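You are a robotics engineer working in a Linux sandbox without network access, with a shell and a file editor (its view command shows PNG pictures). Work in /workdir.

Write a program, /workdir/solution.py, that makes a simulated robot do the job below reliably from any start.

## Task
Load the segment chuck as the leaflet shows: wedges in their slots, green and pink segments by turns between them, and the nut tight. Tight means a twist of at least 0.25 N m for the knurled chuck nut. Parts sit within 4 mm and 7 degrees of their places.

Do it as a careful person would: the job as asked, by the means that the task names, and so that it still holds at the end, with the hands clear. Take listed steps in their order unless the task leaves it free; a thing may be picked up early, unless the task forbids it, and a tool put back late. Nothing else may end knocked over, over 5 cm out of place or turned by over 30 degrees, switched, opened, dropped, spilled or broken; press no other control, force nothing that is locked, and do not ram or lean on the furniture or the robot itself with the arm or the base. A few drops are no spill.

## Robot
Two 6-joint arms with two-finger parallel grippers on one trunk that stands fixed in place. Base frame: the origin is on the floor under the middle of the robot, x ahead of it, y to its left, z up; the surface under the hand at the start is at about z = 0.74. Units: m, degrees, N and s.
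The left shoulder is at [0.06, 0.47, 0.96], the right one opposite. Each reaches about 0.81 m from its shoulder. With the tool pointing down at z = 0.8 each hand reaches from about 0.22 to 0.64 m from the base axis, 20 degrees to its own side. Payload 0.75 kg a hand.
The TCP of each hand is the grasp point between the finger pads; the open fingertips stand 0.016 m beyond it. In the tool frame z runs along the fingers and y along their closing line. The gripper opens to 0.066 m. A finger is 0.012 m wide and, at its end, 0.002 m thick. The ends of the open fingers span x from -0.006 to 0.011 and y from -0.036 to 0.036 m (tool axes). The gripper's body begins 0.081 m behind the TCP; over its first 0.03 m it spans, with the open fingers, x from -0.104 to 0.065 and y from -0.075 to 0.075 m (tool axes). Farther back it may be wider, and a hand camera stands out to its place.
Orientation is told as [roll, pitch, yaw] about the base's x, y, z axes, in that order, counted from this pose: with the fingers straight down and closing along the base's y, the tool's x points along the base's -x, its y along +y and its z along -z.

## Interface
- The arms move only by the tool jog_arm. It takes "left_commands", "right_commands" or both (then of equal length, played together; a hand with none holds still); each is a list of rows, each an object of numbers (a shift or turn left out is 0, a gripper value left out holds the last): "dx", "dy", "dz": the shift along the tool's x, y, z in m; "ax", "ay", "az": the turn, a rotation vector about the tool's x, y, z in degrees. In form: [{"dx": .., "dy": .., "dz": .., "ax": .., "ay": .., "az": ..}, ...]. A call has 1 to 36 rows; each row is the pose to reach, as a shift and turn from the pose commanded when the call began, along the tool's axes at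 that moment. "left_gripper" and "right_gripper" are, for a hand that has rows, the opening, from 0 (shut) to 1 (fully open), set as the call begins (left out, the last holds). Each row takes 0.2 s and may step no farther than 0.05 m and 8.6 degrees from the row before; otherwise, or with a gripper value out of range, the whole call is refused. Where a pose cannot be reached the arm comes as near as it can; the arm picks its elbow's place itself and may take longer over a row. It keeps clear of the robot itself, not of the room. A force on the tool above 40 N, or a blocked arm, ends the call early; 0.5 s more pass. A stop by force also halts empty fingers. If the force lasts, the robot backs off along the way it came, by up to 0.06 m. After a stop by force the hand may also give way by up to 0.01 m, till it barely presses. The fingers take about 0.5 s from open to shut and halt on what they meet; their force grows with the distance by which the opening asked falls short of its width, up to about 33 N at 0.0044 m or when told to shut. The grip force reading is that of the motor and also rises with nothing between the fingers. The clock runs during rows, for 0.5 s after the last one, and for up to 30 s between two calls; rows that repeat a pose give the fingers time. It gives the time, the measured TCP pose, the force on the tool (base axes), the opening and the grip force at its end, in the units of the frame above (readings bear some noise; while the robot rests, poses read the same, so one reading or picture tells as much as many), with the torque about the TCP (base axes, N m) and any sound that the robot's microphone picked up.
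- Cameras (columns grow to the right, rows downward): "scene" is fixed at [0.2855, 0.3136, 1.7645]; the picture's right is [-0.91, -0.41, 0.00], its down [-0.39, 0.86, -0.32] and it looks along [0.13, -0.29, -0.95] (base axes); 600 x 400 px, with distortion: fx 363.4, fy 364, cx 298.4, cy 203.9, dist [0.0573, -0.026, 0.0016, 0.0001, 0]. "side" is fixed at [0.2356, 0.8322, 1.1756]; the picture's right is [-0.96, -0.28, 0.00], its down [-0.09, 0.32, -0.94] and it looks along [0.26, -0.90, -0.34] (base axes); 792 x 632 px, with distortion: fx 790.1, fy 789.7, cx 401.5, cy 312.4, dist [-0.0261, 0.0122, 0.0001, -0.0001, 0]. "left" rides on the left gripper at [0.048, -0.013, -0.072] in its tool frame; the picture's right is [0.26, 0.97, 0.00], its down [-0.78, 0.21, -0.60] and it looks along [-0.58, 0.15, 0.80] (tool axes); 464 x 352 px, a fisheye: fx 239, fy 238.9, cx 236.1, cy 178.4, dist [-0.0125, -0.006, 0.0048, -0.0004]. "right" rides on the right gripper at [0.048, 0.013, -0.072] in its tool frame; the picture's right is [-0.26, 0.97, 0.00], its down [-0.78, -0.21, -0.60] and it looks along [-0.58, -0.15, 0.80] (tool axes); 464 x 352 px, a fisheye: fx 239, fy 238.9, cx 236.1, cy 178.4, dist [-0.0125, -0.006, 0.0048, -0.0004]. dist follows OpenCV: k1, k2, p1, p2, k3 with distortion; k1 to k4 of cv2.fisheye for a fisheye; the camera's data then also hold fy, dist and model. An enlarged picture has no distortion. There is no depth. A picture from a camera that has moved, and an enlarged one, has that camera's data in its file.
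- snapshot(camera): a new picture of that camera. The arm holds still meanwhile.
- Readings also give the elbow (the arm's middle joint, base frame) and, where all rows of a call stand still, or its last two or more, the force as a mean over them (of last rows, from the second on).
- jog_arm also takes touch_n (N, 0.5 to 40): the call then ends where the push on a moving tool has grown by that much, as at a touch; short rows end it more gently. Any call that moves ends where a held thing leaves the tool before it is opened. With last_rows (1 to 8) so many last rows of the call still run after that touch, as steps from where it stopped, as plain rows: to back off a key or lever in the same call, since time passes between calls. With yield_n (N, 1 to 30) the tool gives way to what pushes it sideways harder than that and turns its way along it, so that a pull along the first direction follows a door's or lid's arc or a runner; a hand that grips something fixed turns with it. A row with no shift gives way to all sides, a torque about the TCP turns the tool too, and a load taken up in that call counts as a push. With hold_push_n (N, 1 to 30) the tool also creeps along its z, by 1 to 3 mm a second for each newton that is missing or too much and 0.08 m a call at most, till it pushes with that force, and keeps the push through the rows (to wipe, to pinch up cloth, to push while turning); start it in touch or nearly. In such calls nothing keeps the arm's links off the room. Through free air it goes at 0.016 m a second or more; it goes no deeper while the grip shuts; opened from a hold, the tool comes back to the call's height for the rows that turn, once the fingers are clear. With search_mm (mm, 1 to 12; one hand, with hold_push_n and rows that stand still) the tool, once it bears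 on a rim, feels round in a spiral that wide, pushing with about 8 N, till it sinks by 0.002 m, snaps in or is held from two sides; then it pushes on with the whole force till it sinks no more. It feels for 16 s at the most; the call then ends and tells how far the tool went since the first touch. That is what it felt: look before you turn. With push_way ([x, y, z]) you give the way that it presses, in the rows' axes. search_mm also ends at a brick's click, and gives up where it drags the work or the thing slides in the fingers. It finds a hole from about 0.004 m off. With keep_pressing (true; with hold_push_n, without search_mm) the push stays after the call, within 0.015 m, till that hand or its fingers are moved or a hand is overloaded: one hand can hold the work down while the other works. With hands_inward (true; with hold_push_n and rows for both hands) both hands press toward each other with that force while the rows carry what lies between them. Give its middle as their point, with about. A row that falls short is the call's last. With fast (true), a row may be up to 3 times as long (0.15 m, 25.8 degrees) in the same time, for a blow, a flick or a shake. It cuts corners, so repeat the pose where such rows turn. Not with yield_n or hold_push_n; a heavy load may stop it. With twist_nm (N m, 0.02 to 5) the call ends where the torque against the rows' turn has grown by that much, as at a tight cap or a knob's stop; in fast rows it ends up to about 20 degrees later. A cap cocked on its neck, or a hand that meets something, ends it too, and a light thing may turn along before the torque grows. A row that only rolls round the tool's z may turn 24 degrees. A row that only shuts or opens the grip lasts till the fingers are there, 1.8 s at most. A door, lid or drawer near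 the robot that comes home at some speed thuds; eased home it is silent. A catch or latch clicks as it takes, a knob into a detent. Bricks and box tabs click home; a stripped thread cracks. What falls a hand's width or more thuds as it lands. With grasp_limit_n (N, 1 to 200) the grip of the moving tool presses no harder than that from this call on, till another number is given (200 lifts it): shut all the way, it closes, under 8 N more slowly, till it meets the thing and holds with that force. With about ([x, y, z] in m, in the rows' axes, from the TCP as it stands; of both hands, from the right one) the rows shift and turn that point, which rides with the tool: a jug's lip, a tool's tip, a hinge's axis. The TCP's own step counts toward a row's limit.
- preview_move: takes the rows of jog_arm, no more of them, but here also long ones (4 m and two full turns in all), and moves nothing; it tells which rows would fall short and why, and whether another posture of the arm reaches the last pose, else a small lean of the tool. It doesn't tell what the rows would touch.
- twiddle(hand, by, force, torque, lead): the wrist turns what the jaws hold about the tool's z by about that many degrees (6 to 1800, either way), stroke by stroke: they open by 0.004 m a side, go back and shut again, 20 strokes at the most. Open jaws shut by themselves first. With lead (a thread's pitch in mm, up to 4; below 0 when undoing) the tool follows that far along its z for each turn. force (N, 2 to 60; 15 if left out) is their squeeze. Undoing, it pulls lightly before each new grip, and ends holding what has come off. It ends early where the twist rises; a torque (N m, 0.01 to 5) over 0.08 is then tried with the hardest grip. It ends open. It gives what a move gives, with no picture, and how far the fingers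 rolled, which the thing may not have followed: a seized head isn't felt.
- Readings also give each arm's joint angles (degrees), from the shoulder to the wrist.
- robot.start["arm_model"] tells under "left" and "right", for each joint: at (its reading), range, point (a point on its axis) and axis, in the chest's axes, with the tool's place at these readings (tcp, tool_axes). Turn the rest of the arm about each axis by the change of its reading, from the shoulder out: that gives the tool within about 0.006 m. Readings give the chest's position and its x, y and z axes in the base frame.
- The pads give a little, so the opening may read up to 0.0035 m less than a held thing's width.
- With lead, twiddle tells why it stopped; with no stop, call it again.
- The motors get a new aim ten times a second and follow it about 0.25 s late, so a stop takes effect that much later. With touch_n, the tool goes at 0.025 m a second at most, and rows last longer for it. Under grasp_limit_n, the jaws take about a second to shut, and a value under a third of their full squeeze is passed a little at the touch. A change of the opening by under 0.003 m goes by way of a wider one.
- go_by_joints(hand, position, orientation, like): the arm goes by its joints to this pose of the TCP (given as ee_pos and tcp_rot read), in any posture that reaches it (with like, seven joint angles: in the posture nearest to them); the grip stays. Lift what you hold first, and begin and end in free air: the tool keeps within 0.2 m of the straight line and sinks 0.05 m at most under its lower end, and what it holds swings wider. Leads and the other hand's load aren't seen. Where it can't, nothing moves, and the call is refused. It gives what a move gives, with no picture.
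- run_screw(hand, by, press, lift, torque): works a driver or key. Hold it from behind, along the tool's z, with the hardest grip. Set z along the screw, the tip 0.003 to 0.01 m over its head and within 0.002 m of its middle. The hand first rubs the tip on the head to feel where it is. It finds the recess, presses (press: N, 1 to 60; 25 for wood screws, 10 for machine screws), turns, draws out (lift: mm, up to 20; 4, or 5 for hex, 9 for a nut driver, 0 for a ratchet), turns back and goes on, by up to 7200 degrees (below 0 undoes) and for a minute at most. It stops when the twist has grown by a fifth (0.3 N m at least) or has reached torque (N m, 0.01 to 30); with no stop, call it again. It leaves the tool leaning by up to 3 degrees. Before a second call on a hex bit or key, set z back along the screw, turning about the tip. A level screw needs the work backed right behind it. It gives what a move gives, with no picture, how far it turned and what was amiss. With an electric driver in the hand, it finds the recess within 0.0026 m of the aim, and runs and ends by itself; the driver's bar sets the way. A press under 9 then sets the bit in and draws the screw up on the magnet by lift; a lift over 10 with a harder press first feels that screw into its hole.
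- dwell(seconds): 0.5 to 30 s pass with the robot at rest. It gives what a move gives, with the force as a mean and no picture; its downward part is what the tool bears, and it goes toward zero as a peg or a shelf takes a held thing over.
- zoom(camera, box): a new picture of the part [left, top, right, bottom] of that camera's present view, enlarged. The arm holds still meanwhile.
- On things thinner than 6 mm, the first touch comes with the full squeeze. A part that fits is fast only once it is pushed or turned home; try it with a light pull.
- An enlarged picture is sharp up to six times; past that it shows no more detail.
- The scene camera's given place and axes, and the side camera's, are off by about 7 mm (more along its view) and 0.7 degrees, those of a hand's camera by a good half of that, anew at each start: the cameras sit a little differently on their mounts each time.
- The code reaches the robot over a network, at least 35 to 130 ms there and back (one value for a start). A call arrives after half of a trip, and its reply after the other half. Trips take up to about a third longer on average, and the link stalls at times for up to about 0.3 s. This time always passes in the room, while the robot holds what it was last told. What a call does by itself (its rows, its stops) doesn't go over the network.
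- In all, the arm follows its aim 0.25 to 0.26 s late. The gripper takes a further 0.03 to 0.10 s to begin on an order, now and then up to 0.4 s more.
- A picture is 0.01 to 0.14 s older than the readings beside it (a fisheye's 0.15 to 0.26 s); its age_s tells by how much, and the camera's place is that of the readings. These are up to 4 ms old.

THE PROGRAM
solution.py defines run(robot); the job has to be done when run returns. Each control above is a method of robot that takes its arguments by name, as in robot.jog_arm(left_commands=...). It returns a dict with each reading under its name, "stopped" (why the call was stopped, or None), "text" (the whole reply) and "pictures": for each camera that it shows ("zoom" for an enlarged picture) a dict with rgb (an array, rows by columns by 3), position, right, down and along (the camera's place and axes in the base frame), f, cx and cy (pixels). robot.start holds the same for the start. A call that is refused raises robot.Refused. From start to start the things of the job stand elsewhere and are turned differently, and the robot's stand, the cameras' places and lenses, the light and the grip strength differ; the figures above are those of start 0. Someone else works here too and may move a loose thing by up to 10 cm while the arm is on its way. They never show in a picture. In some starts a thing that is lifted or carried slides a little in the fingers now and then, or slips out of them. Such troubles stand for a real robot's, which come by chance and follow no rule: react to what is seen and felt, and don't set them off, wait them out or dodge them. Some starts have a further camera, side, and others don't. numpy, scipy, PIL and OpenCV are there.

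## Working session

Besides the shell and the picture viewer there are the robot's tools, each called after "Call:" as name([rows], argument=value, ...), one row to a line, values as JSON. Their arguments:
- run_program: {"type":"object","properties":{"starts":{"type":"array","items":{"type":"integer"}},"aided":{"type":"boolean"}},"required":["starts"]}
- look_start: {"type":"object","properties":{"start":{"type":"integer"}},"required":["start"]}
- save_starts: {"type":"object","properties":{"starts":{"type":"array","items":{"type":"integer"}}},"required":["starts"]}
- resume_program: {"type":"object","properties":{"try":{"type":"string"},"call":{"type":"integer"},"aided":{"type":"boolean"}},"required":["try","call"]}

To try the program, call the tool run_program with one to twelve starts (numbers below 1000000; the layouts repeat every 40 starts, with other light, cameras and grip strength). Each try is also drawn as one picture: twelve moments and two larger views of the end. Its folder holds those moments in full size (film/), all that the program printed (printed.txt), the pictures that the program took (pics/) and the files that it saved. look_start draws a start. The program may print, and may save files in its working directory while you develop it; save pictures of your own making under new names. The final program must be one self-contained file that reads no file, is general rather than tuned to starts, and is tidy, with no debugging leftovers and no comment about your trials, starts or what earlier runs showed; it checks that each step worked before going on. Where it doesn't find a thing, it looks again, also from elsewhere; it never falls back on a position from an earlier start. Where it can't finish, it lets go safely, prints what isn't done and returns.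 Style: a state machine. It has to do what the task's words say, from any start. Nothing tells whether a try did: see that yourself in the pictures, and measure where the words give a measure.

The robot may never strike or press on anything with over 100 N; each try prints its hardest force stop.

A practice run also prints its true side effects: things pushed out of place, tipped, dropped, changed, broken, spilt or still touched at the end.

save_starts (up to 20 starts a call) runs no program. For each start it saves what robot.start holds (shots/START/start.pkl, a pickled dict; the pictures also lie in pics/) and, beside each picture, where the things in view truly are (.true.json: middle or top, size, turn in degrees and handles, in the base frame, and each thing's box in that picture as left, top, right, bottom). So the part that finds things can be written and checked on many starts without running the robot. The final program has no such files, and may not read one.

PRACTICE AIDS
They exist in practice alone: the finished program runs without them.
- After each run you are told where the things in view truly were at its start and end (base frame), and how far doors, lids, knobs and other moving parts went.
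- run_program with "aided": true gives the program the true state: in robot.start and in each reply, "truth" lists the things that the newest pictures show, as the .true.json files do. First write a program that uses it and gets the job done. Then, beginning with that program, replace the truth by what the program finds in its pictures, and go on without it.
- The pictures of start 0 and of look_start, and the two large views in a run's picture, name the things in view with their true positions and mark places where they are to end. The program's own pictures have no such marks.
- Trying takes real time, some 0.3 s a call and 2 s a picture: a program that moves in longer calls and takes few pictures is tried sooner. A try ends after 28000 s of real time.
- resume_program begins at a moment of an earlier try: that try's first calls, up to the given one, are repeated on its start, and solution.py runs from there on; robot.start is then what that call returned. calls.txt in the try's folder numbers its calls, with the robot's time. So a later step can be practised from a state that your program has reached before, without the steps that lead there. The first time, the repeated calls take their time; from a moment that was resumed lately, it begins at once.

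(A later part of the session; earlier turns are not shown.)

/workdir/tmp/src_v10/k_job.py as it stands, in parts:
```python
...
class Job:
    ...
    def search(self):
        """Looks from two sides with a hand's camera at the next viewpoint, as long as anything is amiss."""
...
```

View /workdir/tmp/m.png

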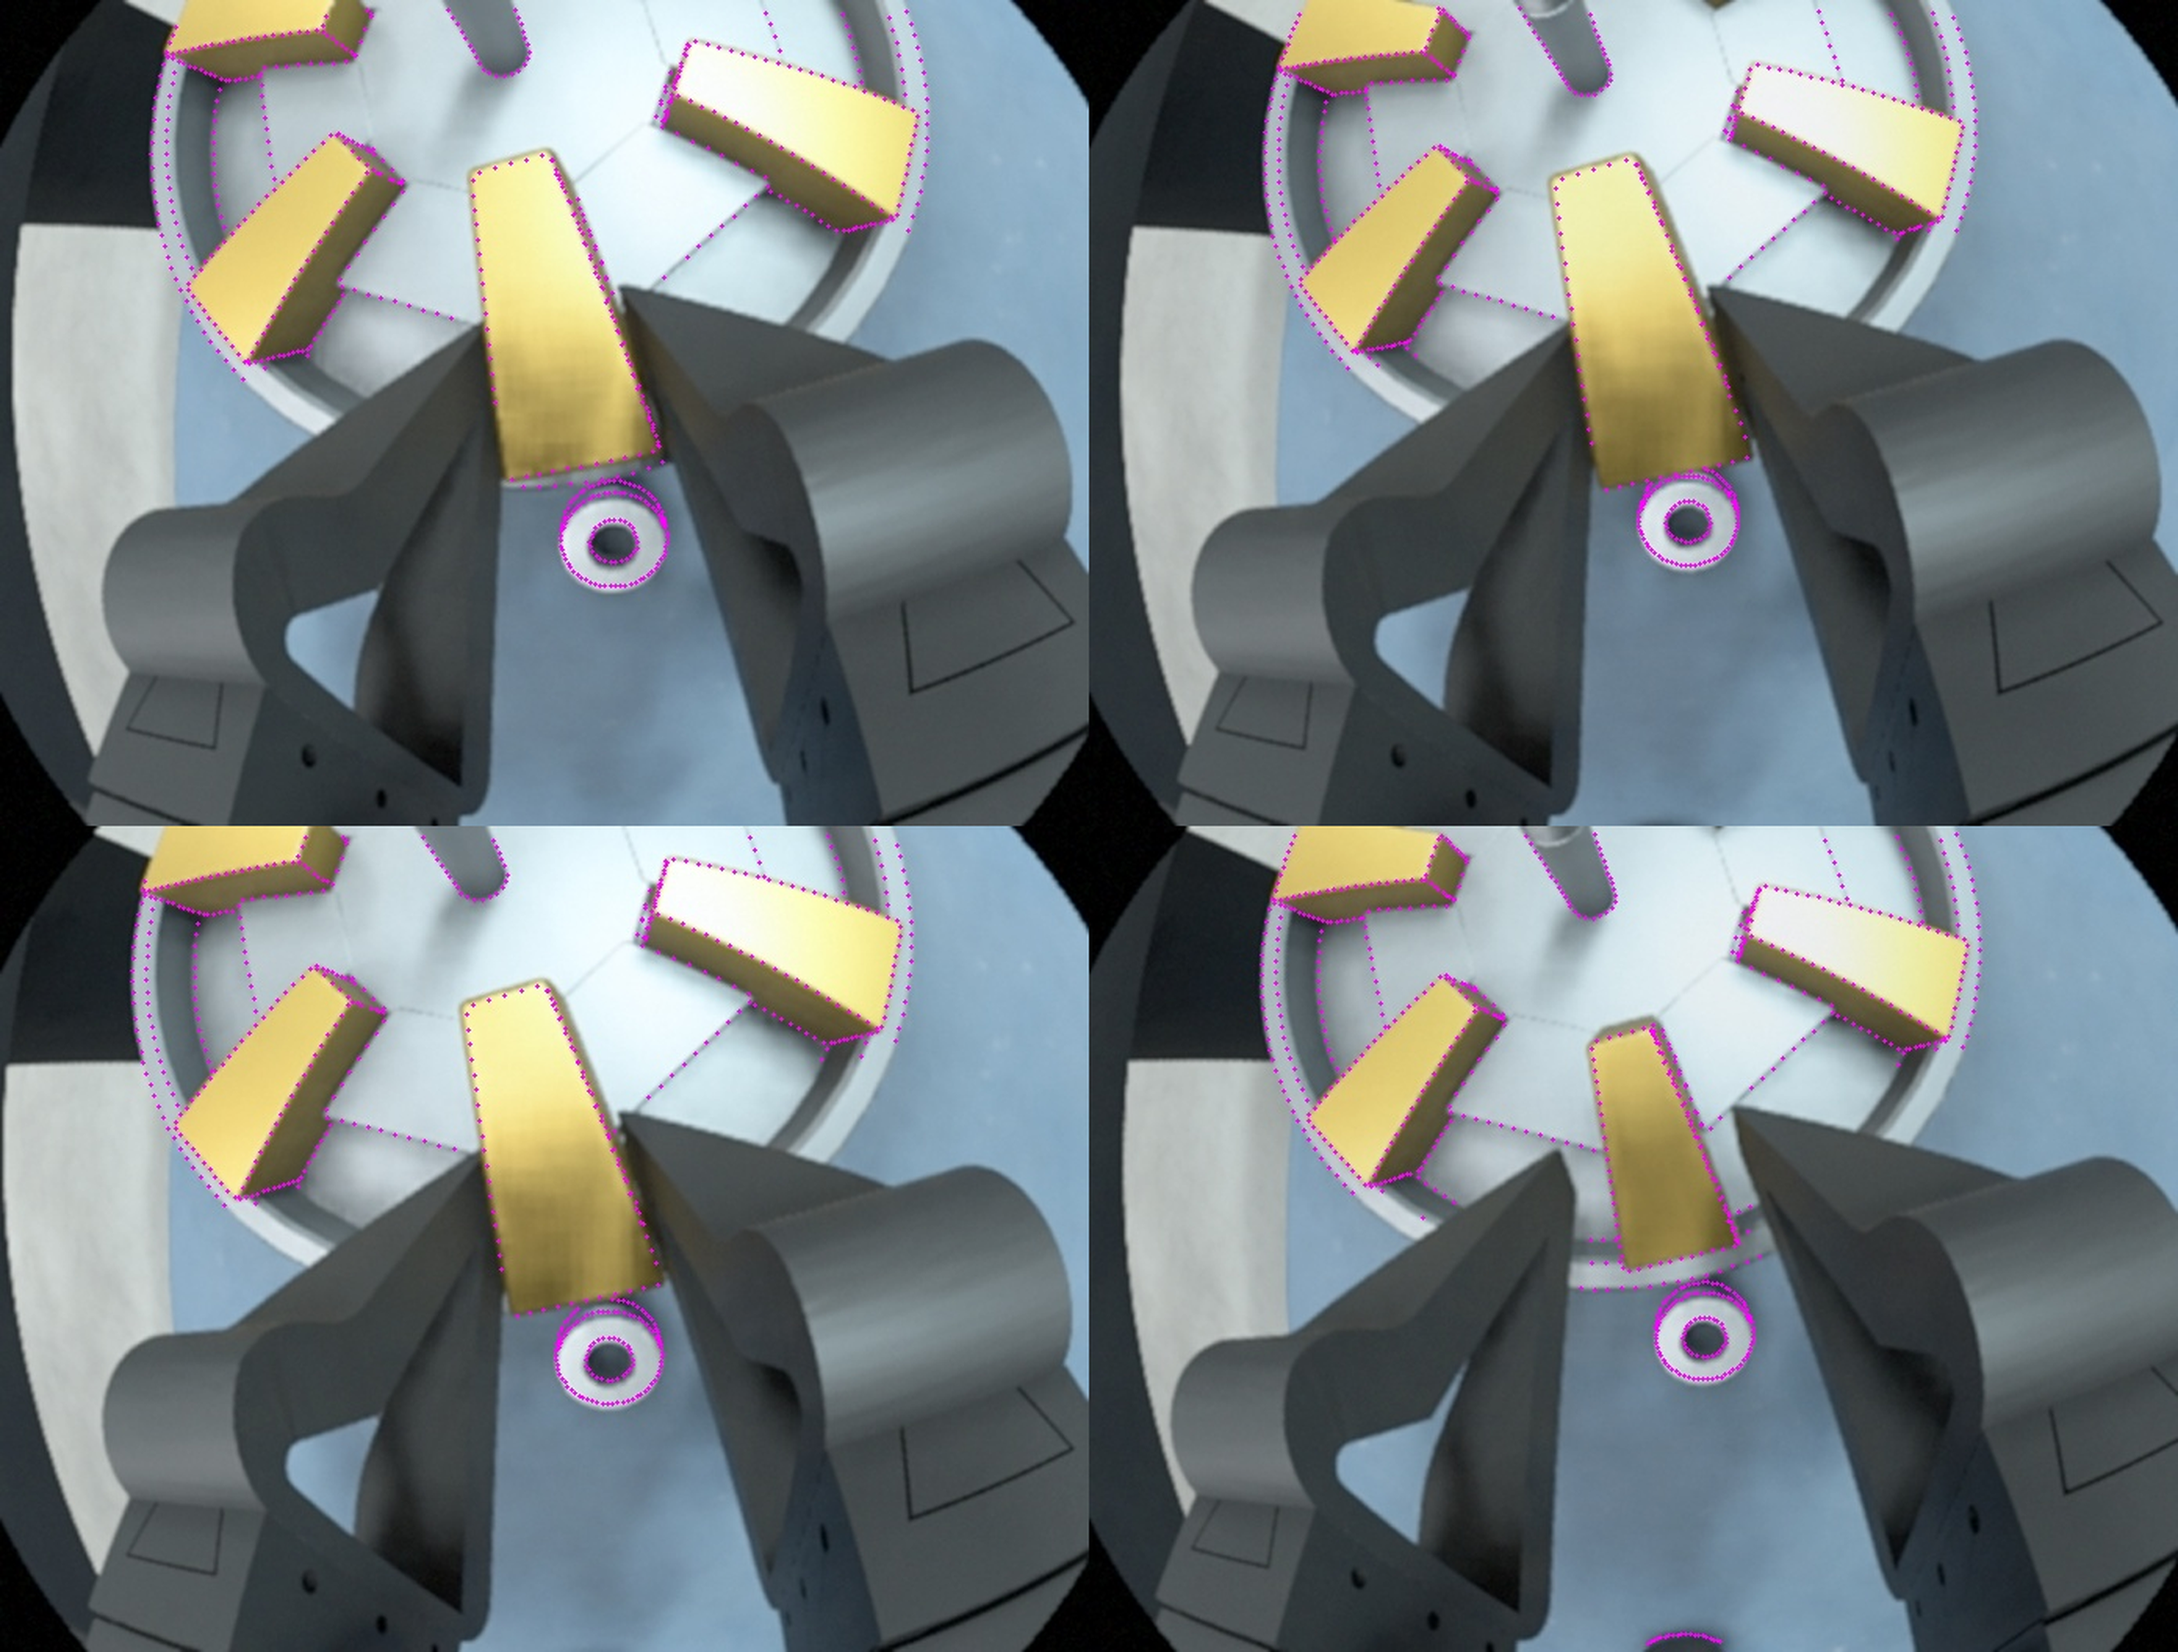

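```bash
cd /workdir && cat > dev/t12.py <<'EOF'
import re,glob,numpy as np
rows=[]
for f in sorted(glob.glob('runs/03[1-5]_*/out.txt')+glob.glob('runs/02[0-9]_*/out.txt')):
    kind=None;att=0
    for l in open(f):
        m=re.match(r"== take .*\('(\w+)', '(\w+)'",l)
        if m: kind=m[2];att=0
        if l.startswith('  look') and 'load' in l: pass
        m=re.match(r"  home (\w+) \[(.*)\]",l)
        if m:
            v=[float(x) for x in m[2].split()]
            rows.append((f.split('/')[1],kind,att,m[1]=='True',v[2],Fz));att+=1
        m=re.search(r"F \[(.*?)\] g",l)
        if m and l.startswith('    mv'): Fz=float(m[1].split(',')[2])
for k in ('wedge','green','pink','plate','collar'):
    z=np.array([r[4] for r in rows if r[1]==k and r[3]])
    print(k,len(z),np.percentile(z,[0,1,10,50,90,97,99,100]).round(1),'false',sorted(round(r[4],1) for r in rows if r[1]==k and not r[3])[:40])
print([(r[0],r[2],r[4],r[5]) for r in rows if r[1]=='wedge' and r[3] and (r[4]>1.6 or r[2]>0)])
EOF
python3 dev/t12.py; grep -n "^  look" runs/035_start336/out.txt | sed -n 47,100p | grep " ch0" | sed 's/load.*cam \[[^]]*\]//; s/cam \[[^]]*\]//' | cut -c1-130 | head -40; ls runs/035_start336/find_*pkl | head
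```

```text
wedge 339 [-3.2 -2.7 -1.3  0.4  1.4  2.   2.6  3.4] false [6.1, 6.6, 6.8, 7.1, 7.2, 7.5, 8.1, 8.4, 8.5, 8.6, 8.8, 9.7]
green 166 [-0.1  0.2  0.9  1.6  2.5  2.8  3.3  3.4] false []
pink 160 [-1.5  0.3  0.9  1.7  2.4  2.7  3.2  3.4] false [4.7]
plate 46 [1.1 1.1 1.2 1.7 2.3 2.4 3.1 3.6] false [8.4, 8.6, 8.6, 8.7, 8.8, 8.8, 8.8, 8.9, 8.9, 9.0, 9.0, 9.0, 9.0, 9.1, 9.1, 9.2, 9.2, 9.2, 9.3, 9.3, 9.3, 9.3, 9.4, 9.4, 9.5, 9.5, 9.6, 9.6, 9.7, 9.7, 9.7, 9.8, 10.4, 10.7, 10.9]
collar 46 [-2.5 -1.8 -0.2  0.9  1.4  2.   2.2  2.2] false []
[('023_start245', 0, 2.9, 9.5), ('023_start252', 1, 0.5, 4.3), ('023_start259', 0, 1.8, 7.5), ('023_start267', 0, 1.7, 6.4), ('026_start244', 1, -0.8, 5.3), ('026_start245', 1, 0.1, 3.0), ('026_start255', 0, 1.7, 4.6), ('026_start259', 0, 2.7, 8.8), ('026_start259', 0, 1.7, 7.0), ('026_start265', 0, 2.7, 4.8), ('026_start265', 0, 1.8, 11.6), ('026_start277', 0, 1.8, 5.7), ('031_start312', 0, 1.9, 6.1), ('031_start313', 1, -1.5, 1.4), ('031_start316', 1, -2.2, 3.8), ('031_start320', 1, -2.3, 5.0), ('031_start320', 1, -2.4, 4.4), ('031_start323', 0, 2.4, 8.0), ('033_start324', 0, 1.8, 6.9), ('033_start325', 0, 2.0, 5.4), ('033_start327', 0, 3.4, 8.3), ('033_start330', 0, 2.2, 5.9), ('033_start334', 0, 1.8, 10.0), ('035_start336', 1, 2.2, 9.6), ('035_start338', 1, 0.1, 7.3), ('035_start339', 0, 1.8, 7.0), ('035_start343', 0, 2.1, 7.3), ('035_start343', 1, 2.0, 6.3), ('035_start345', 0, 1.8, 9.1), ('035_start345', 0, 2.0, 10.8), ('035_start347', 0, 1.7, 8.6)]
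219:  look 49 c203 l  ch0.81/322 we0.90/84 we0.86/36 we0.84/35 we0.83/26 we0.65/98 pi0.90/39 0.3s
221:  look 50 c205 l  ch0.78/195 we0.91/74 we0.83/34 we0.54/71 pi0.93/53 0.2s
223:  look 51 c207 l  ch0.80/209 we0.91/72 we0.81/35 we0.50/58 pi0.92/42 0.2s
225:  look 52 c209 l  ch0.82/174 we0.93/73 we0.78/32 we0.38/43 pi0.93/44 0.2s
234:  look 53 c218 l   ch0.81/197 we0.89/58 we0.85/34 we0.55/65 gr0.78/62 pi0.94/84 0.2s
248:  look 56 c229 l  ch0.75/299 we0.81/85 we0.85/69 we0.57/74 0.2s
250:  look 57 c231 l  ch0.73/192 we0.86/73 we0.85/57 we0.86/38 we0.52/27 0.2s
252:  look 58 c233 l  ch0.81/140 we0.87/26 we0.88/57 we0.83/50 we0.78/47 0.2s
261:  look 59 c242 l   ch0.78/158 we0.87/56 we0.84/55 we0.84/43 gr0.85/79 0.2s
268:  look 60 c245 l   ch0.96/56 gr0.89/89 pi0.88/89 0.2s
276:  look 62 c253 l  ch0.73/160 we0.86/93 we0.85/78 we0.31/26 gr0.76/144 nu0.87/117 0.2s
278:  look 63 c255 l  ch0.71/217 we0.94/26 we0.91/42 we0.84/91 we0.89/71 we0.79/47 we0.26/41 gr0.73/37 pi0.71/102 nu0.79/129 co0.8
280:  look 64 c257 l  ch0.71/190 we0.95/27 we0.93/51 we0.81/89 we0.89/69 we0.76/46 we0.32/41 pi0.72/88 nu0.80/128 co0.83/105 0.6s
287:  look 65 c264 l   ch0.68/217 we0.92/39 we0.83/90 we0.84/73 we0.80/46 we0.30/39 gr0.76/31 gr0.83/115 pi0.72/85 nu0.80/128 co0.
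302:  look 68 c275 l  ch0.84/212 we0.76/38 we0.78/37 we0.85/67 we0.93/38 we0.72/106 gr0.82/50 pi0.79/33 co0.93/43 0.3s
304:  look 69 c277 l  ch0.85/162 we0.74/36 we0.79/45 we0.93/44 we0.68/30 gr0.86/27 0.3s
306:  look 70 c279 l  ch0.90/135 we0.70/30 we0.82/29 we0.96/65 we0.59/30 0.3s
312:  look 71 c285 l   ch0.87/137 we0.70/34 we0.84/52 we0.95/54 we0.63/27 gr0.87/27 pi0.86/75 0.3s
319:  look 72 c288 l   ch0.77/108 gr0.88/97 pi0.80/110 0.2s
321:  look 73 c290 l   ch0.73/117 gr0.86/115 pi0.78/128 0.3s
326:  look 74 c295 l  ch0.78/266 we0.91/35 we0.90/77 we0.84/58 we0.86/28 we0.56/55 gr0.84/117 pi0.85/73 0.3s
328:  look 75 c297 l  ch0.81/176 we0.82/48 we0.79/36 we0.85/58 we0.38/44 gr0.92/35 gr0.79/72 0.3s
330:  look 76 c299 l  ch0.83/140 we0.82/53 we0.85/58 we0.47/33 gr0.91/36 gr0.69/41 nu0.88/129 0.4s
337:  look 77 c306 l   ch0.82/192 we0.90/47 we0.88/28 we0.83/31 we0.86/57 we0.43/38 gr0.84/34 gr0.78/62 gr0.90/51 pi0.77/117 0.4s
352:  look 80 c318 l  ch0.65/45 pl0.86/247 0.2s
354:  look 81 c320 l  ch0.60/46 pl0.87/228 0.2s
358:  look 82 c325 l   ch0.67/83 pi0.63/34 pl0.86/264 pi0.81/98 0.2s
367:  look 84 c330 r   ch0.75/27 pi0.88/62 pl0.88/179 pi0.91/96 0.2s
369:  look 85 c332 r   ch0.77/27 pi0.91/70 pl0.90/168 pi0.92/105 0.2s
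374:  look 86 c337 r  ch0.87/131 we0.87/50 we0.82/62 we0.88/59 gr0.88/50 gr0.84/90 pi0.85/143 0.3s
376:  look 87 c339 r  ch0.83/163 we0.83/55 we0.82/43 we0.93/47 we0.71/34 gr0.97/27 pi0.76/51 0.3s
378:  look 88 c341 r  ch0.83/160 we0.80/55 we0.76/32 we0.91/46 we0.69/37 pi0.70/36 0.4s
387:  look 89 c350 r   ch0.89/146 we0.79/52 we0.80/39 we0.91/49 we0.61/37 gr0.93/27 gr0.73/32 pi0.89/87 0.3s
417:  look 93 c385 l   ch0.75/123 we0.84/34 gr0.91/48 pl0.87/169 0.2s
runs/035_start336/find_1055.pkl
runs/035_start336/find_1076.pkl
runs/035_start336/find_1080.pkl
runs/035_start336/find_1084.pkl
runs/035_start336/find_1103.pkl
runs/035_start336/find_1108.pkl
runs/035_start336/find_1112.pkl
runs/035_start336/find_1134.pkl
runs/035_start336/find_1139.pkl
runs/035_start336/find_1143.pkl
```

```bash
cd /workdir && sed -n 95,212p src/c_view.py; cat dev/t2.py; grep -n "FLOOR\|STAR_TOP\|RIM_TOP\|HEIGHT =" src/b_shapes.py | head -8
```

```text
    return points[keep], along[keep], out[keep]


def image_normals(view, X, along):
    pixels = view.project(X)
    return pixels, unit(view.project(X + along * 1e-4) - pixels)[:, ::-1] * (1, -1)


Fit = namedtuple("Fit", "camera bodies support counts covariance")
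STEP_DOWN = (7, 5, 3.5, 2.5, 2.5)
EDGE_FLOOR, EDGE_FULL = 0.12, 0.8


def fit_edges(view, camera, camera_spread, bodies, spreads, blockers=(), reaches=STEP_DOWN, anchors=None):
    """Moves the camera and the bodies until their edges lie on the picture's.

    A spread is a matrix whose columns are the steps (see nudged) that count as one standard deviation
    from the anchor; the anchors are the camera's pose and the bodies' poses, the given ones by default.
    """
    anchors = anchors or [camera] + [b.T for b in bodies]
    spreads = [camera_spread] + list(spreads)
    poses = [camera] + [b.T for b in bodies]
    ends = np.cumsum([0] + [s.shape[1] for s in spreads])
    blocks = [slice(a, b) for a, b in zip(ends, ends[1:])]
    x = np.concatenate([np.linalg.pinv(s) @ difference(a, T) for s, a, T in zip(spreads, anchors, poses)])
    for turn, reach in enumerate(reaches):
        placed = [b.at(T) for b, T in zip(bodies, poses[1:])]
        if turn in (0, len(reaches) - 2):
            edges = [visible_edges(view, poses[0], b, placed + list(blockers)) for b in placed]
        matches = {}
        for i, (points, along, _) in enumerate(edges):
            if len(points):
                T = inverse(poses[0]) @ poses[i + 1]
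                pixels, normals = image_normals(view, apply(T, points), along @ T[:3, :3].T)
                matches[i] = (points, pixels, normals, *view.edge_candidates(pixels, normals, reach))
        support, counts = np.zeros(len(bodies)), np.zeros(len(bodies))
        for width in np.array([0.5, 0.4, 0.3]) * reach:
            H, g = np.eye(len(x)), -x.copy()
            for i, (points, pixels, normals, offsets, strength) in matches.items():
                T = inverse(poses[0]) @ poses[i + 1]
                X = apply(T, points)
                now = view.project(X)
                slope = np.stack([((view.project(X + e * 1e-5) - now) * normals).sum(1) for e in np.eye(3)], 1) / 1e-5
                miss = offsets - ((now - pixels) * normals).sum(1)[:, None]
                trust = np.clip((strength - EDGE_FLOOR) / (EDGE_FULL - EDGE_FLOOR), 0, 1)
                trust *= 0.5 + 0.5 * strength / (strength.max(1, keepdims=True) + 1e-9)
                weight = trust * np.exp(-0.5 * (miss / width) ** 2)
                support[i], counts[i] = np.sqrt(weight.max(1)).mean(), len(points)
                weight /= weight.sum(1, keepdims=True) + 0.15
                weight /= 4 * (0.3 + (0.4 * width) ** 2 + (0.2 * MM * norm(slope)[:, None]) ** 2)
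                local = slope @ T[:3, :3]
                J = np.zeros((len(points), len(x)))
                J[:, blocks[0]] = -np.c_[slope, np.cross(X, slope)] @ spreads[0]
                J[:, blocks[i + 1]] = np.c_[local, np.cross(points, local)] @ spreads[i + 1]
                H += J.T @ (J * weight.sum(1)[:, None])
                g += J.T @ (weight * miss).sum(1)
            step = np.linalg.solve(H, g)
            x += step
            poses = [nudged(T, s @ step[block]) for T, s, block in zip(poses, spreads, blocks)]
    covariance = camera_spread @ np.linalg.inv(H)[blocks[0], blocks[0]] @ camera_spread.T
    return Fit(poses[0], [b.at(T) for b, T in zip(bodies, poses[1:])], support, counts, covariance)


def spread(shift, turn, about=(0, 0, 0), axes=np.eye(3)):
    """A spread of so much shift and so much turn (a number or one for each axis) about a point."""
    S = np.kron(np.eye(2), axes) * np.r_[np.broadcast_to(shift, 3), np.broadcast_to(turn, 3)]
    S[:3, 3:] = np.cross(about, S[3:, 3:].T).T
    return S[:, abs(S).sum(0) > 0]


FIXED = np.zeros((6, 0))


def search_shift(view, camera, bodies, blockers, shifts, blur, count=1):
    """The camera's poses, of those shifted by the given steps, at which the most edges agree."""
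    points, along = [], []
    for body in bodies:
        p, t, _ = visible_edges(view, camera, body, list(bodies) + list(blockers))
        points.append(apply(inverse(camera) @ body.T, p))
        along.append(t @ (camera[:3, :3].T @ body.T[:3, :3]).T)
    points, along = np.concatenate(points), np.concatenate(along)
    if len(points) < 10:
        return [camera]
    stride = 1 + len(points) // 350
    points, along = points[::stride], along[::stride]
    normals = image_normals(view, points, along)[1]
    gx, gy = (cv2.Sobel(view.tones, -1, *d, scale=1 / 8) for d in ((1, 0), (0, 1)))
    field = np.dstack([(gx * gx - gy * gy).sum(2), (2 * gx * gy).sum(2)])
    field /= (norm(field) + 0.05)[..., None]
    field = cv2.GaussianBlur(field, (0, 0), blur)
    wanted = np.c_[normals[:, 0] ** 2 - normals[:, 1] ** 2, 2 * normals[:, 0] * normals[:, 1]]
    pixels = view.project(points[None] - (shifts @ camera[:3, :3])[:, None])
    scores = ((sample(field, pixels) * wanted).sum(2) * view.shows(pixels)).sum(1)
    found = []
    for _ in range(count):
        best = shifts[scores.argmax()]
        found.append(shifted(camera, best))
        scores[norm(shifts - best) < 0.3 * norm(shifts).max()] = -np.inf
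    return found


def grid(half_widths, steps):
    axes = [np.arange(-round(w / s), round(w / s) + 1) * s
            for w, s in zip(np.broadcast_to(half_widths, 3), np.broadcast_to(steps, 3))]
    return np.array(list(itertools.product(*axes)))


def find_mount(view, mount, gap):
    """The hand camera's true pose in the tool frame, from the outline of the fingers."""
    fingers = finger_bodies(np.eye(4), gap)
    shifts = grid(np.array([13, 13, 22]) * MM, np.array([1, 1, 2]) * MM) @ mount[:3, :3].T
    room = spread((3 * MM, 3 * MM, 5 * MM), 0.2 * DEG)
    fits = [fit_edges(view, start, room, fingers, [FIXED] * 2, reaches=(5, 4, 3, 2.5, 2.5),
                      anchors=[mount] + [finger.T for finger in fingers])
            for start in search_shift(view, mount, fingers, [], shifts, 1.5, 5)]
    return max(fits, key=lambda fit: fit.support.sum())


from tdoubt import *
import time
run='/workdir/runs/'+sys.argv[1];b,S,r=sights(run,f'{run}/find_{sys.argv[2]}.pkl')
ks=list(b.seated)
for i in sys.argv[3:]: del b.seated[ks[int(i)]]
old=b.bodies();t0=time.time()
_tg=try_guess
LOG=[]
def try_guess(s,b,body,f):
    x=_tg(s,b,body,f);LOG.append(x);return x
print(find_parts(S,b),time.time()-t0,b.missing())
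for x in b.bodies():
    if x not in old: print(x.kind,x.middle*1e3,np.arccos(x.T[2,2])/DEG,x in b.loose)
for x in sorted(LOG,key=lambda x:-x.merit)[:8]: print(f'{x.merit:.0f} {x.support:.2f}',x.body.kind,x.body.middle*1e3,round(np.arccos(np.clip(x.body.T[2,2],-1,1))/DEG))
print([(KIND[t['name']],t['centre'],t['tilt']) for t in things(r) if t['tilt']>3], things(r)[0]['centre'], b.chuck.T[:3,3]*1e3)
cv2.imwrite('/workdir/tmp/m.png',np.hstack([overlay(s.view,s.camera,b.bodies(),k=1.6) for s in S])[...,::-1])
58:        return [np.r_[ring, ring + UP * RIM_TOP]] if self.basin else []
123:            gaps.append(np.maximum(radius - CHUCK_RADIUS, points[:, 2] - FLOOR))
129:FLOOR, STAR_TOP, RIM_TOP, STUD_TOP = 0.0163, 0.0283, 0.038, 0.094
130:HEIGHT = {"chuck": STUD_TOP, "wedge": 0.030, "green": 0.085, "pink": 0.085,
136:    shape.add_cylinder(CHUCK_RADIUS, MM, RIM_TOP, 2 * MM, solid=False)
137:    shape.add_circle(0.092, RIM_TOP, 1, -1, 1.6 * MM)
138:    shape.add_circle(0.092, FLOOR, 0, -1)
139:    shape.basin = (0.092, RIM_TOP)
```

```bash
cd /workdir && cat > dev/t13.py <<'EOF'
import re,glob,numpy as np
for f in sorted(glob.glob('runs/03[135]_*/out.txt')):
    low=[]
    for l in open(f):
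        if l.startswith('  look') and ' ch' in l and 'cam' in l:
            n=int(l.split()[1])
            for k,s,c in re.findall(r"(\w\w)(\d\.\d\d)/(\d+)",l):
                if k in('we','gr','pi') and int(c)>=40 and float(s)<0.58: low.append(f'{n}:{k}{s}/{c}')
    if low: print(f.split('/')[1][-3:],len(low),*low[:7])
EOF
python3 dev/t13.py; cat dev/tdoubt.py | head -30; ls runs/035_start336/find_*pkl | sort -t_ -k3 -n | head -4; grep -n "found" runs/035_start336/out.txt | cut -c1-200 | head -8
```

```text
313 9 1:gr0.13/82 1:pi0.21/145 1:pi0.20/141 2:gr0.32/95 2:we0.12/52 3:we0.55/118 91:we0.32/84
315 2 3:we0.45/44 3:we0.45/153
318 3 3:pi0.53/198 3:we0.26/114 3:we0.37/153
320 1 85:gr0.56/49
322 1 4:pi0.56/47
323 2 91:pi0.45/105 92:pi0.44/105
325 6 78:gr0.23/136 79:gr0.19/113 106:gr0.24/93 107:gr0.33/130 132:gr0.26/89 133:gr0.33/130
335 1 44:we0.31/87
336 34 1:gr0.31/58 24:pi0.57/98 27:gr0.55/167 28:gr0.54/165 29:gr0.56/163 30:gr0.56/165 50:we0.54/71
341 2 40:gr0.51/81 75:pi0.55/137
342 4 84:we0.38/87 84:gr0.07/116 85:we0.19/57 85:gr0.38/125
347 1 111:pi0.56/66
from ld import *
def mkbench(st):
    b=Bench();bd=lambda x:x and Body(x[0],x[1].copy())
    b.chuck=bd(st['chuck']);b.leaflet=bd(st['leaflet']);b.edge=st['edge'];b.loose=[bd(x) for x in st['loose']];b.seated={k:bd(x) for k,x in st['seated'].items()};return b
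def sights(run,f):
    st,n,cams=pickle.load(open(f,'rb'));out=[]
    for k,cam in zip((n-1,n),cams):
        d,r=pickle.load(open(f'{run}/looks/{k:03d}.pkl','rb'));v=View(list(r['pictures'].values())[0]);v.riders=finger_bodies(inverse(d['mount']),d['gap']);out.append(Sight(v,cam))
    return mkbench(st),out,r
def things(r):
    T=r['truth'];return T['things'] if isinstance(T,dict) else T
def good(part,T):
    t=min((t for t in T if KIND[t['name']]==part.kind),key=lambda t:norm(part.middle-t['centre']),default=None)
    return t is not None and norm(part.middle-t['centre'])<.012 and t['tilt']<4 and abs(part.middle[2]-t['centre'][2])<.004
if __name__=='__main__':
  for f in sorted(sum((glob.glob(f'/workdir/runs/{p}*/find_*.pkl') for p in sys.argv[1:]),[])):
    run=os.path.dirname(f);b,S,r=sights(run,f);parts=list(b.seated.values())
    if not parts or norm((S[0].camera[:3,3]-b.chuck.middle)[:2])>.25: continue
    res=[]
    for s in S:
        fit=fit_edges(s.view,s.camera,FIXED,parts,[SEATED_SPREAD]*len(parts),[b.chuck],CLOSE_IN)
        res.append([(su,c,s.votes_on_top(p,parts)) for p,su,c in zip(parts,fit.support,fit.counts)])
    print(f[14:-4],' '.join(p.kind[:1]+('' if good(p,things(r)) else 'BAD')+'/'.join(f'{x[i][0]*100:.0f}' if x[i][1]>=25 else '-' for x in res) for i,p in enumerate(parts)))
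runs/035_start336/find_463.pkl
runs/035_start336/find_546.pkl
runs/035_start336/find_636.pkl
runs/035_start336/find_717.pkl
4:  found 15 [] missing {} hints [] unsure False lost False chuck [0.405, 0.048] edge 0.252 2.5s
34:  found 15 [] missing {} hints [] unsure False lost False chuck [0.357, -0.005] edge 0.252 2.2s
393:  found 3 [] missing {} hints [] unsure False lost False chuck [0.357, -0.005] edge 0.252 0.2s
408:  found 3 [] missing {} hints [] unsure False lost False chuck [0.357, -0.005] edge 0.252 0.2s
487:  found 3 [] missing {} hints [] unsure True lost False chuck [0.357, -0.005] edge 0.252 0.2s
493:  found 0 [] missing {} hints [] unsure True lost False chuck [0.357, -0.005] edge 0.252 0.1s
574:  found 3 [] missing {} hints [] unsure True lost False chuck [0.357, -0.005] edge 0.252 0.3s
580:  found 0 [] missing {} hints [] unsure True lost False chuck [0.357, -0.005] edge 0.252 0.1s
```

```bash
cd /workdir/dev && python3 tdoubt.py 035 033 031 | cut -c1-220; cd ..; sed -n 408,500p runs/035_start336/out.txt | grep -v "^    mv" | cut -c1-170 | head -50
```

```text
031_start313/find_420 wBAD80/- wBAD88/- wBAD-/- wBAD32/13 wBAD60/78 wBAD57/86 gBAD91/94 gBAD85/82 gBAD84/-
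031_start313/find_425 wBAD89/87 wBAD89/- wBAD90/91 wBAD27/70 wBAD41/35 wBAD89/83 gBAD-/94 gBAD84/93 gBAD83/91
031_start313/find_590 wBAD-/83 wBAD81/- wBAD-/- wBAD-/- wBAD-/- wBAD-/- gBAD-/95 gBAD81/95 gBAD85/91 pBAD88/88 pBAD93/75 pBAD92/82 pBAD87/88 cBAD85/94
031_start314/find_317 w93/87 w91/91 w87/89 w83/92 w89/86 w86/87
031_start314/find_567 w-/- w-/- w-/- w88/- w78/84 w-/81 g92/81 g91/79 g92/81 p80/89 p88/90 p83/91 p89/86 c85/93
031_start316/find_255 w89/90 w86/92 w86/91 w89/89 w89/89
031_start317/find_222 wBAD91/92 wBAD93/92 wBAD87/86 wBAD86/88
031_start317/find_435 wBAD-/86 wBAD89/- wBAD87/90 wBAD-/86 wBAD84/91 wBAD80/90 gBAD94/86 gBAD84/93 gBAD88/93 pBAD93/92 pBAD88/91
031_start317/find_474 wBAD-/83 wBAD87/- wBAD85/- wBAD-/85 wBAD85/86 wBAD77/85 gBAD94/86 gBAD85/92 gBAD91/93 pBAD92/93 pBAD93/92 pBAD97/86
031_start317/find_612 wBAD74/92 wBAD90/- wBAD-/- wBAD-/- wBAD-/- wBAD-/- gBAD-/86 gBAD89/91 gBAD92/94 pBAD88/91 pBAD94/92 pBAD88/80 pBAD92/90 cBAD73/- nBAD93/93
031_start319/find_493 wBAD84/- wBAD82/88 wBAD-/77 wBAD-/- wBAD-/- wBAD-/- gBAD93/90 gBAD93/81 gBAD89/74 pBAD80/93 pBAD81/90 pBAD87/92 pBAD90/89 cBAD87/92
031_start322/find_421 w89/97 w85/86 w90/70 w86/88 w88/88 w85/89 g93/87 g81/93 g92/87 p90/93 p85/83 p92/88
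031_start322/find_571 w84/- w66/86 w-/68 w-/- w-/- w-/- g-/82 g92/83 g91/87 p80/96 p83/84 p88/89 p90/90 c-/- nBAD93/90
031_start323/find_253 wBAD90/95 w86/87 wBAD86/87 wBAD89/88
033_start325/find_317 wBAD85/87 wBAD89/83 w82/82 wBAD84/89 wBAD84/70 wBAD69/67
033_start325/find_411 wBAD80/84 wBAD80/66 wBAD90/86 wBAD88/91 wBAD85/89 wBAD64/67
033_start325/find_502 wBAD84/78 wBAD86/91 wBAD74/67 wBAD88/86 wBAD80/84 wBAD84/88
033_start326/find_180 wBAD85/90 w90/96 wBAD87/89
033_start326/find_463 wBAD-/88 wBAD90/- wBAD84/- wBAD82/87 wBAD-/82 wBAD89/86 gBAD91/85 gBAD86/92 gBAD86/93 pBAD90/92 pBAD92/90 pBAD95/84
033_start328/find_429 w88/86 w81/84 w86/80 w90/86 w90/86 w88/87 g85/91 g89/91 gBAD81/88 p74/87 p92/89
033_start328/find_563 w-/87 w83/- w85/82 w-/- w-/- w-/- g81/94 g87/89 gBAD83/89 p83/88 p93/92 p93/80 p88/89 c84/90
033_start330/find_543 wBAD91/82 wBAD87/- wBAD-/88 wBAD95/- wBAD87/84 wBAD90/85 gBAD86/88 gBAD94/82 gBAD95/86 pBAD88/90 pBAD89/87 pBAD87/93
033_start330/find_596 wBAD-/86 wBAD85/- wBAD-/- wBAD-/- wBAD-/82 wBAD-/- gBAD88/85 gBAD95/84 gBAD95/86 pBAD92/91 pBAD89/83 pBAD87/95 pBAD84/87
033_start331/find_375 w82/84 w79/89 w81/81 w92/84 w79/81 w86/79 g78/73 g90/82
033_start332/find_114 wBAD87/93 wBAD85/93
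033_start335/find_268 w90/88 w92/95 w91/89 w91/86 w84/82
033_start335/find_534 w-/85 w90/- w87/- w-/87 w82/82 w86/89 g94/88 g77/94 gBAD95/93 p89/91 p95/92 p89/86
035_start336/find_1055 wBAD86/85 wBAD86/86 wBAD83/87 wBAD86/81 wBAD79/86 gBAD85/87 gBAD82/88 gBAD85/90 pBAD80/78 pBAD80/89 pBAD91/93
035_start336/find_1076 wBAD-/87 wBAD-/86 wBAD86/- wBAD86/80 wBAD79/86 gBAD79/90 gBAD78/90 gBAD67/92 pBAD91/79 pBAD-/88 pBAD88/-
035_start336/find_1080 wBAD86/91 wBAD86/- wBAD89/77 wBAD84/84 wBAD80/- gBAD74/86 gBAD79/91 gBAD93/- pBAD79/78 pBAD80/94 pBAD86/86
035_start336/find_1084 wBAD85/87 wBAD83/84 wBAD82/82 wBAD87/79 wBAD81/85 gBAD81/90 gBAD80/92 gBAD88/90 pBAD83/80 pBAD77/84 pBAD91/94
035_start336/find_1103 wBAD70/49 wBAD78/86 wBAD92/78 wBAD79/- wBAD-/85 gBAD92/94 gBAD82/91 gBAD-/88 pBAD90/76 pBAD86/78 pBAD75/88
035_start336/find_1108 wBAD54/44 wBAD88/- wBAD-/82 wBAD-/85 wBAD83/87 gBAD93/83 gBAD78/82 gBAD83/79 pBAD84/85 pBAD90/92 pBAD95/86
035_start336/find_1112 wBAD85/78 wBAD82/84 wBAD81/80 wBAD86/87 gBAD83/89 gBAD75/83 gBAD80/90 pBAD91/92 pBAD83/80 pBAD81/83
035_start336/find_1134 wBAD79/86 wBAD95/77 wBAD78/- wBAD-/79 gBAD93/94 gBAD79/90 gBAD-/83 pBAD91/78 pBAD88/76 pBAD76/88 wBAD66/57
035_start336/find_1139 wBAD87/- wBAD-/82 wBAD-/86 wBAD84/87 gBAD93/83 gBAD80/81 gBAD83/81 pBAD84/83 pBAD91/92 pBAD85/85 wBAD54/42
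035_start336/find_1143 wBAD85/79 wBAD81/83 wBAD79/79 wBAD86/85 gBAD85/90 gBAD73/84 gBAD83/90 pBAD90/93 pBAD83/81 pBAD80/86
035_start336/find_1165 wBAD-/89 wBAD92/77 wBAD81/- wBAD-/85 gBAD93/94 gBAD80/91 gBAD-/86 pBAD88/76 pBAD85/76 pBAD75/88 wBAD66/57
035_start336/find_1170 wBAD86/78 wBAD84/86 wBAD82/81 wBAD85/85 gBAD83/89 gBAD74/86 gBAD82/89 pBAD90/95 pBAD83/77 pBAD82/82
035_start336/find_463 wBAD81/86 wBAD84/80 wBAD84/78 wBAD83/85 wBAD84/86 wBAD40/80 gBAD80/90 gBAD83/88 gBAD80/87 pBAD78/86 pBAD89/95 pBAD91/75
035_start336/find_546 wBAD83/86 wBAD83/82 wBAD84/78 wBAD87/85 wBAD84/84 wBAD40/81 gBAD86/91 gBAD85/86 gBAD81/89 pBAD82/89 pBAD91/95 pBAD92/75
035_start336/find_636 wBAD80/86 wBAD85/85 wBAD84/80 wBAD87/85 wBAD84/85 wBAD40/84 gBAD85/89 gBAD79/86 gBAD80/89 pBAD78/87 pBAD90/95 pBAD90/80
035_start336/find_717 wBAD81/87 wBAD82/82 wBAD86/79 wBAD86/85 wBAD87/86 wBAD36/82 gBAD86/89 gBAD83/86 gBAD84/88 pBAD79/87 pBAD91/96 pBAD92/82
035_start336/find_798 wBAD79/86 wBAD84/80 wBAD84/80 wBAD88/86 wBAD87/85 wBAD40/80 gBAD83/91 gBAD84/88 gBAD83/88 pBAD79/86 pBAD91/93 pBAD93/82
035_start336/find_881 wBAD79/87 wBAD84/84 wBAD86/81 wBAD85/87 wBAD85/83 wBAD40/80 gBAD81/88 gBAD85/87 gBAD80/89 pBAD83/84 pBAD89/92 pBAD92/82
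035_start336/find_963 wBAD88/85 wBAD83/85 wBAD83/85 wBAD88/80 wBAD82/84 gBAD84/86 gBAD78/88 gBAD79/90 pBAD81/79 pBAD80/86 pBAD91/95
035_start337/find_204 wBAD87/87 wBAD91/85 wBAD89/90 wBAD88/83 wBAD82/88
035_start338/find_314 w88/97 w89/90 w86/88 w91/87 w89/88
035_start339/find_527 w74/- w78/90 w-/74 w-/- w-/- w-/- g-/80 g87/86 g84/89 p-/94 p82/85 p89/87 p89/90 c-/- nBAD90/89
035_start340/find_176 w85/88 w80/96
035_start340/find_473 w73/86 w89/94 w87/75 w91/84 w84/84 w84/93 g92/86 g87/93 g91/88 p88/89 p85/86 p92/88
035_start342/find_332 w38/91 w87/85 w86/18 w88/88 w88/85 w86/88
035_start344/find_125 w84/83 w85/92
035_start344/find_474 w83/88 w90/- w89/81 w87/87 w80/88 w84/- g81/76 g84/91 g88/86 p82/97 p94/83 p91/91
035_start346/find_356 w84/88 w80/90 w86/89 w82/85 w89/86 w87/86 g82/79 g88/89
035_start347/find_518 wBAD88/- wBAD-/- wBAD-/92 wBAD-/- wBAD92/- wBAD-/- gBAD93/82 gBAD93/89 gBAD85/94 pBAD84/94 pBAD86/87 pBAD87/83 pBAD88/80
  found 3 [] missing {} hints [] unsure False lost False chuck [0.357, -0.005] edge 0.252 0.2s
== search t=580.8 c380 
  seated ('pocket', 5) [-1.6 -0.9  0.6  0.6  0.8  0.3]
  truth in chuck we(r64 a-60 z16 t0) gr(r77 a90 z16 t0) we(r63 a0 z16 t0) pi(r77 a31 z16 t0) we(r64 a60 z16 t0) gr(r77 a-29 z16 t0) we(r64 a180 z16 t0) pi(r76 a-91 z16 t0
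== plan t=580.8 c380 
== take t=580.8 c380 ('left', 'plate', array([0.38, 0.34]), ('plate', 0), 'lean', 7, 'w', np.float64(0.038), 'cost', np.float64(2.8))
  look 92 c383 l  cam [ 0.   1.3  2.7 -0.   0.2  0.4] we0.57/63 gr0.78/132 pi0.70/68 pl0.84/191 0.2s
  look 93 c385 l  cam [-0.5 -0.2 -0.5 -0.1 -0.1 -0.2] ch0.75/123 we0.84/34 gr0.91/48 pl0.87/169 0.2s
== seat t=600.2 c389 
  look 94 c391 l load 0.77 [ 0.2  0.   0.3 -0.6  0.1 -0. ] cam [-0.7  0.7  0.   0.5 -0.1  0.3] gr0.88/28 pi0.87/60 0.6s
  look 95 c393 l load 0.78 [ 0.1  0.   0.1  0.  -0.   0. ] cam [-0.2  0.3  0.2  0.2 -0.  -0.1] gr0.92/48 pi0.94/39 pi0.85/60 nu0.88/103 0.7s
  look 96 c395 l load 0.78 [ 0.  -0.1  0.2 -0.3  0.   0. ] cam [ 0.1  0.2  0.3  0.  -0.  -0. ] gr0.94/50 pi0.93/40 pi0.87/54 pi0.84/40 nu0.85/120 0.7s
  home False [-0.6 -0.4  9.7 -0.3  0.5 -0.2]
  look 97 c402 l load 0.79 [-1.  -1.   0.1 -2.3  2.3 -0. ] SLID cam [-0.1  0.3  0.1  0.2 -0.   0. ] gr0.93/49 pi0.94/41 pi0.87/59 nu0.88/107 0.4s
  look 98 c404 l load 0.81 [ 0. -0. -0. -0.  0.  0.] cam [-0.   0.2  0.4  0.2 -0.2  0.1] pi0.87/60 pi0.86/44 pi0.96/30 0.3s
  look 99 c406 l load 0.80 [ 0.  -0.   0.2 -0.5  0.   0. ] cam [-0.2  0.4 -0.2  0.2  0.1 -0. ] gr0.92/31 pi0.81/64 pi0.81/43 pi0.87/47 0.3s
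  home False [-0.6  0.   9.7 -0.1  0.3  0.2]
  look 100 c412 l load 0.78 [-0.7 -0.5  0.1 -2.1  2.4  0. ] SLID cam [-0.  -0.3  0.9  0.2 -0.   0. ] gr0.93/26 pi0.87/64 pi0.86/43 pi0.95/29 0.3s
  look 101 c414 l load 0.80 [ 0.1 -0.  -0.1 -0.2  0.2  0. ] cam [-0.   1.  -0.7  0.1 -0.1 -0.1] pi0.89/61 pi0.89/41 pi0.96/29 0.4s
  look 102 c416 l load 0.78 [-0.   0.   0.2 -0.2  0.   0. ] cam [-0.3  0.3  0.4  0.2  0.   0.1] gr0.90/28 pi0.87/62 pi0.85/42 pi0.87/49 0.7s
  home False [-0.6  0.   9.6 -0.6  0.8 -0.1]
  look 103 c423 l load 0.82 [-0.5 -0.4 -0.  -1.3  1.9 -0. ] SLID cam [-0.2  0.2  0.   0.2 -0.   0. ] pi0.87/60 pi0.90/43 pi0.96/29 0.3s
  look 104 c425 l load 0.82 [ 0.1  0.2  0.2 -0.4  0.2 -0. ] cam [ 0.5 -0.3 -0.9  0.1  0.   0.4] gr0.80/74 gr0.81/42 gr0.86/38 0.3s
  look 105 c427 l load 0.84 [-0.  -0.   0.1 -0.2  0.3  0. ] cam [-0.9 -0.5  0.2 -0.1 -0.1 -0.2] gr0.85/84 gr0.82/62 gr0.84/41 0.3s
  home False [-0.5  0.6 10.9  0.6  0.5  0.4]
  look 106 c431 l load 0.82 [-0.1  0.2  0.2  0.9  0.5  0. ] cam [ 0.1 -0.3  0.4  0.   0.  -0. ] gr0.81/73 gr0.83/34 gr0.89/37 0.3s
  look 107 c433 l load 0.81 [ 0.1 -0.1 -0.1  0.4  0.3 -0. ] cam [ 0.9 -0.8 -0.5  0.1 -0.2  0.1] pi0.97/39 pi0.87/81 pi0.90/37 0.3s
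  look 108 c435 l load 0.75 [-0.  -0.   0.2 -0.2  0.2  0. ] cam [-0.4  0.1  0.3 -0.   0.1 -0.1] pi0.92/63 pi0.90/89 pi0.88/38 0.6s
  home False [ 0.1 -0.   9.8  0.5 -0.4  0.1]
== set_down t=671.3 c438 
  look 109 c441 l load 0.83 [ 0.3  0.4  0.4  2.2 -2.2  0. ] SLID cam [-0.2  1.4 -0.7  0.3  0.2  0. ] ch0.71/109 we0.82/33 gr0.89/105 pi0.79/32 0.3s
  look 110 c443 l load 0.80 [ 0.   0.   0.  -0.   0.1 -0. ] cam [-0.5 -0.2 -0.7  0.1 -0.2 -0.1] ch0.78/72 0.2s
  look 111 c448 l  cam [-0.4 -1.7  1.3 -0.2  0.2  0. ] ch0.73/108 we0.83/32 gr0.89/43 pl0.81/179 0.3s
== survey t=690.6 c448 
  found 3 [] missing {} hints [] unsure True lost False chuck [0.357, -0.005] edge 0.252 0.2s
== search t=699.8 c459 
  look 112 c461 r  cam [ 0.2  0.5  0.3  0.3 -0.2  0.2] ch0.83/338 we0.81/48 we0.85/32 we0.84/54 we0.84/61 we0.79/44 we0.34/49 gr0.78/52 gr0.83/131 gr0.80/94 pi0.78/84 pi0
  look 113 c463 r  cam [ 0.7  0.3  0.5  0.1 -0.1 -0. ] ch0.77/305 we0.85/46 we0.81/35 we0.77/44 we0.85/62 we0.84/62 we0.80/28 gr0.89/92 gr0.88/107 gr0.87/96 pi0.86/134 pi
  found 0 [] missing {} hints [] unsure True lost False chuck [0.357, -0.005] edge 0.252 0.1s
  truth [('wedge', [0.379, -0.081, 0.777], 14)]
== search t=711.2 c463 
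  seated ('pocket', 5) [-1.3 -0.1  0.7  0.4  0.4  1.2]
  truth in chuck we(r64 a-60 z16 t0) gr(r76 a89 z16 t0) we(r63 a-1 z16 t0) pi(r77 a30 z16 t0) we(r63 a59 z16 t0) gr(r77 a-30 z16 t0) we(r64 a-180 z16 t0) pi(r77 a-91 z16 
== plan t=711.2 c463 
== take t=711.2 c463 ('left', 'plate', array([0.39, 0.27]), ('plate', 0), 'lean', 7, 'w', np.float64(0.038), 'cost', np.float64(2.8))
```

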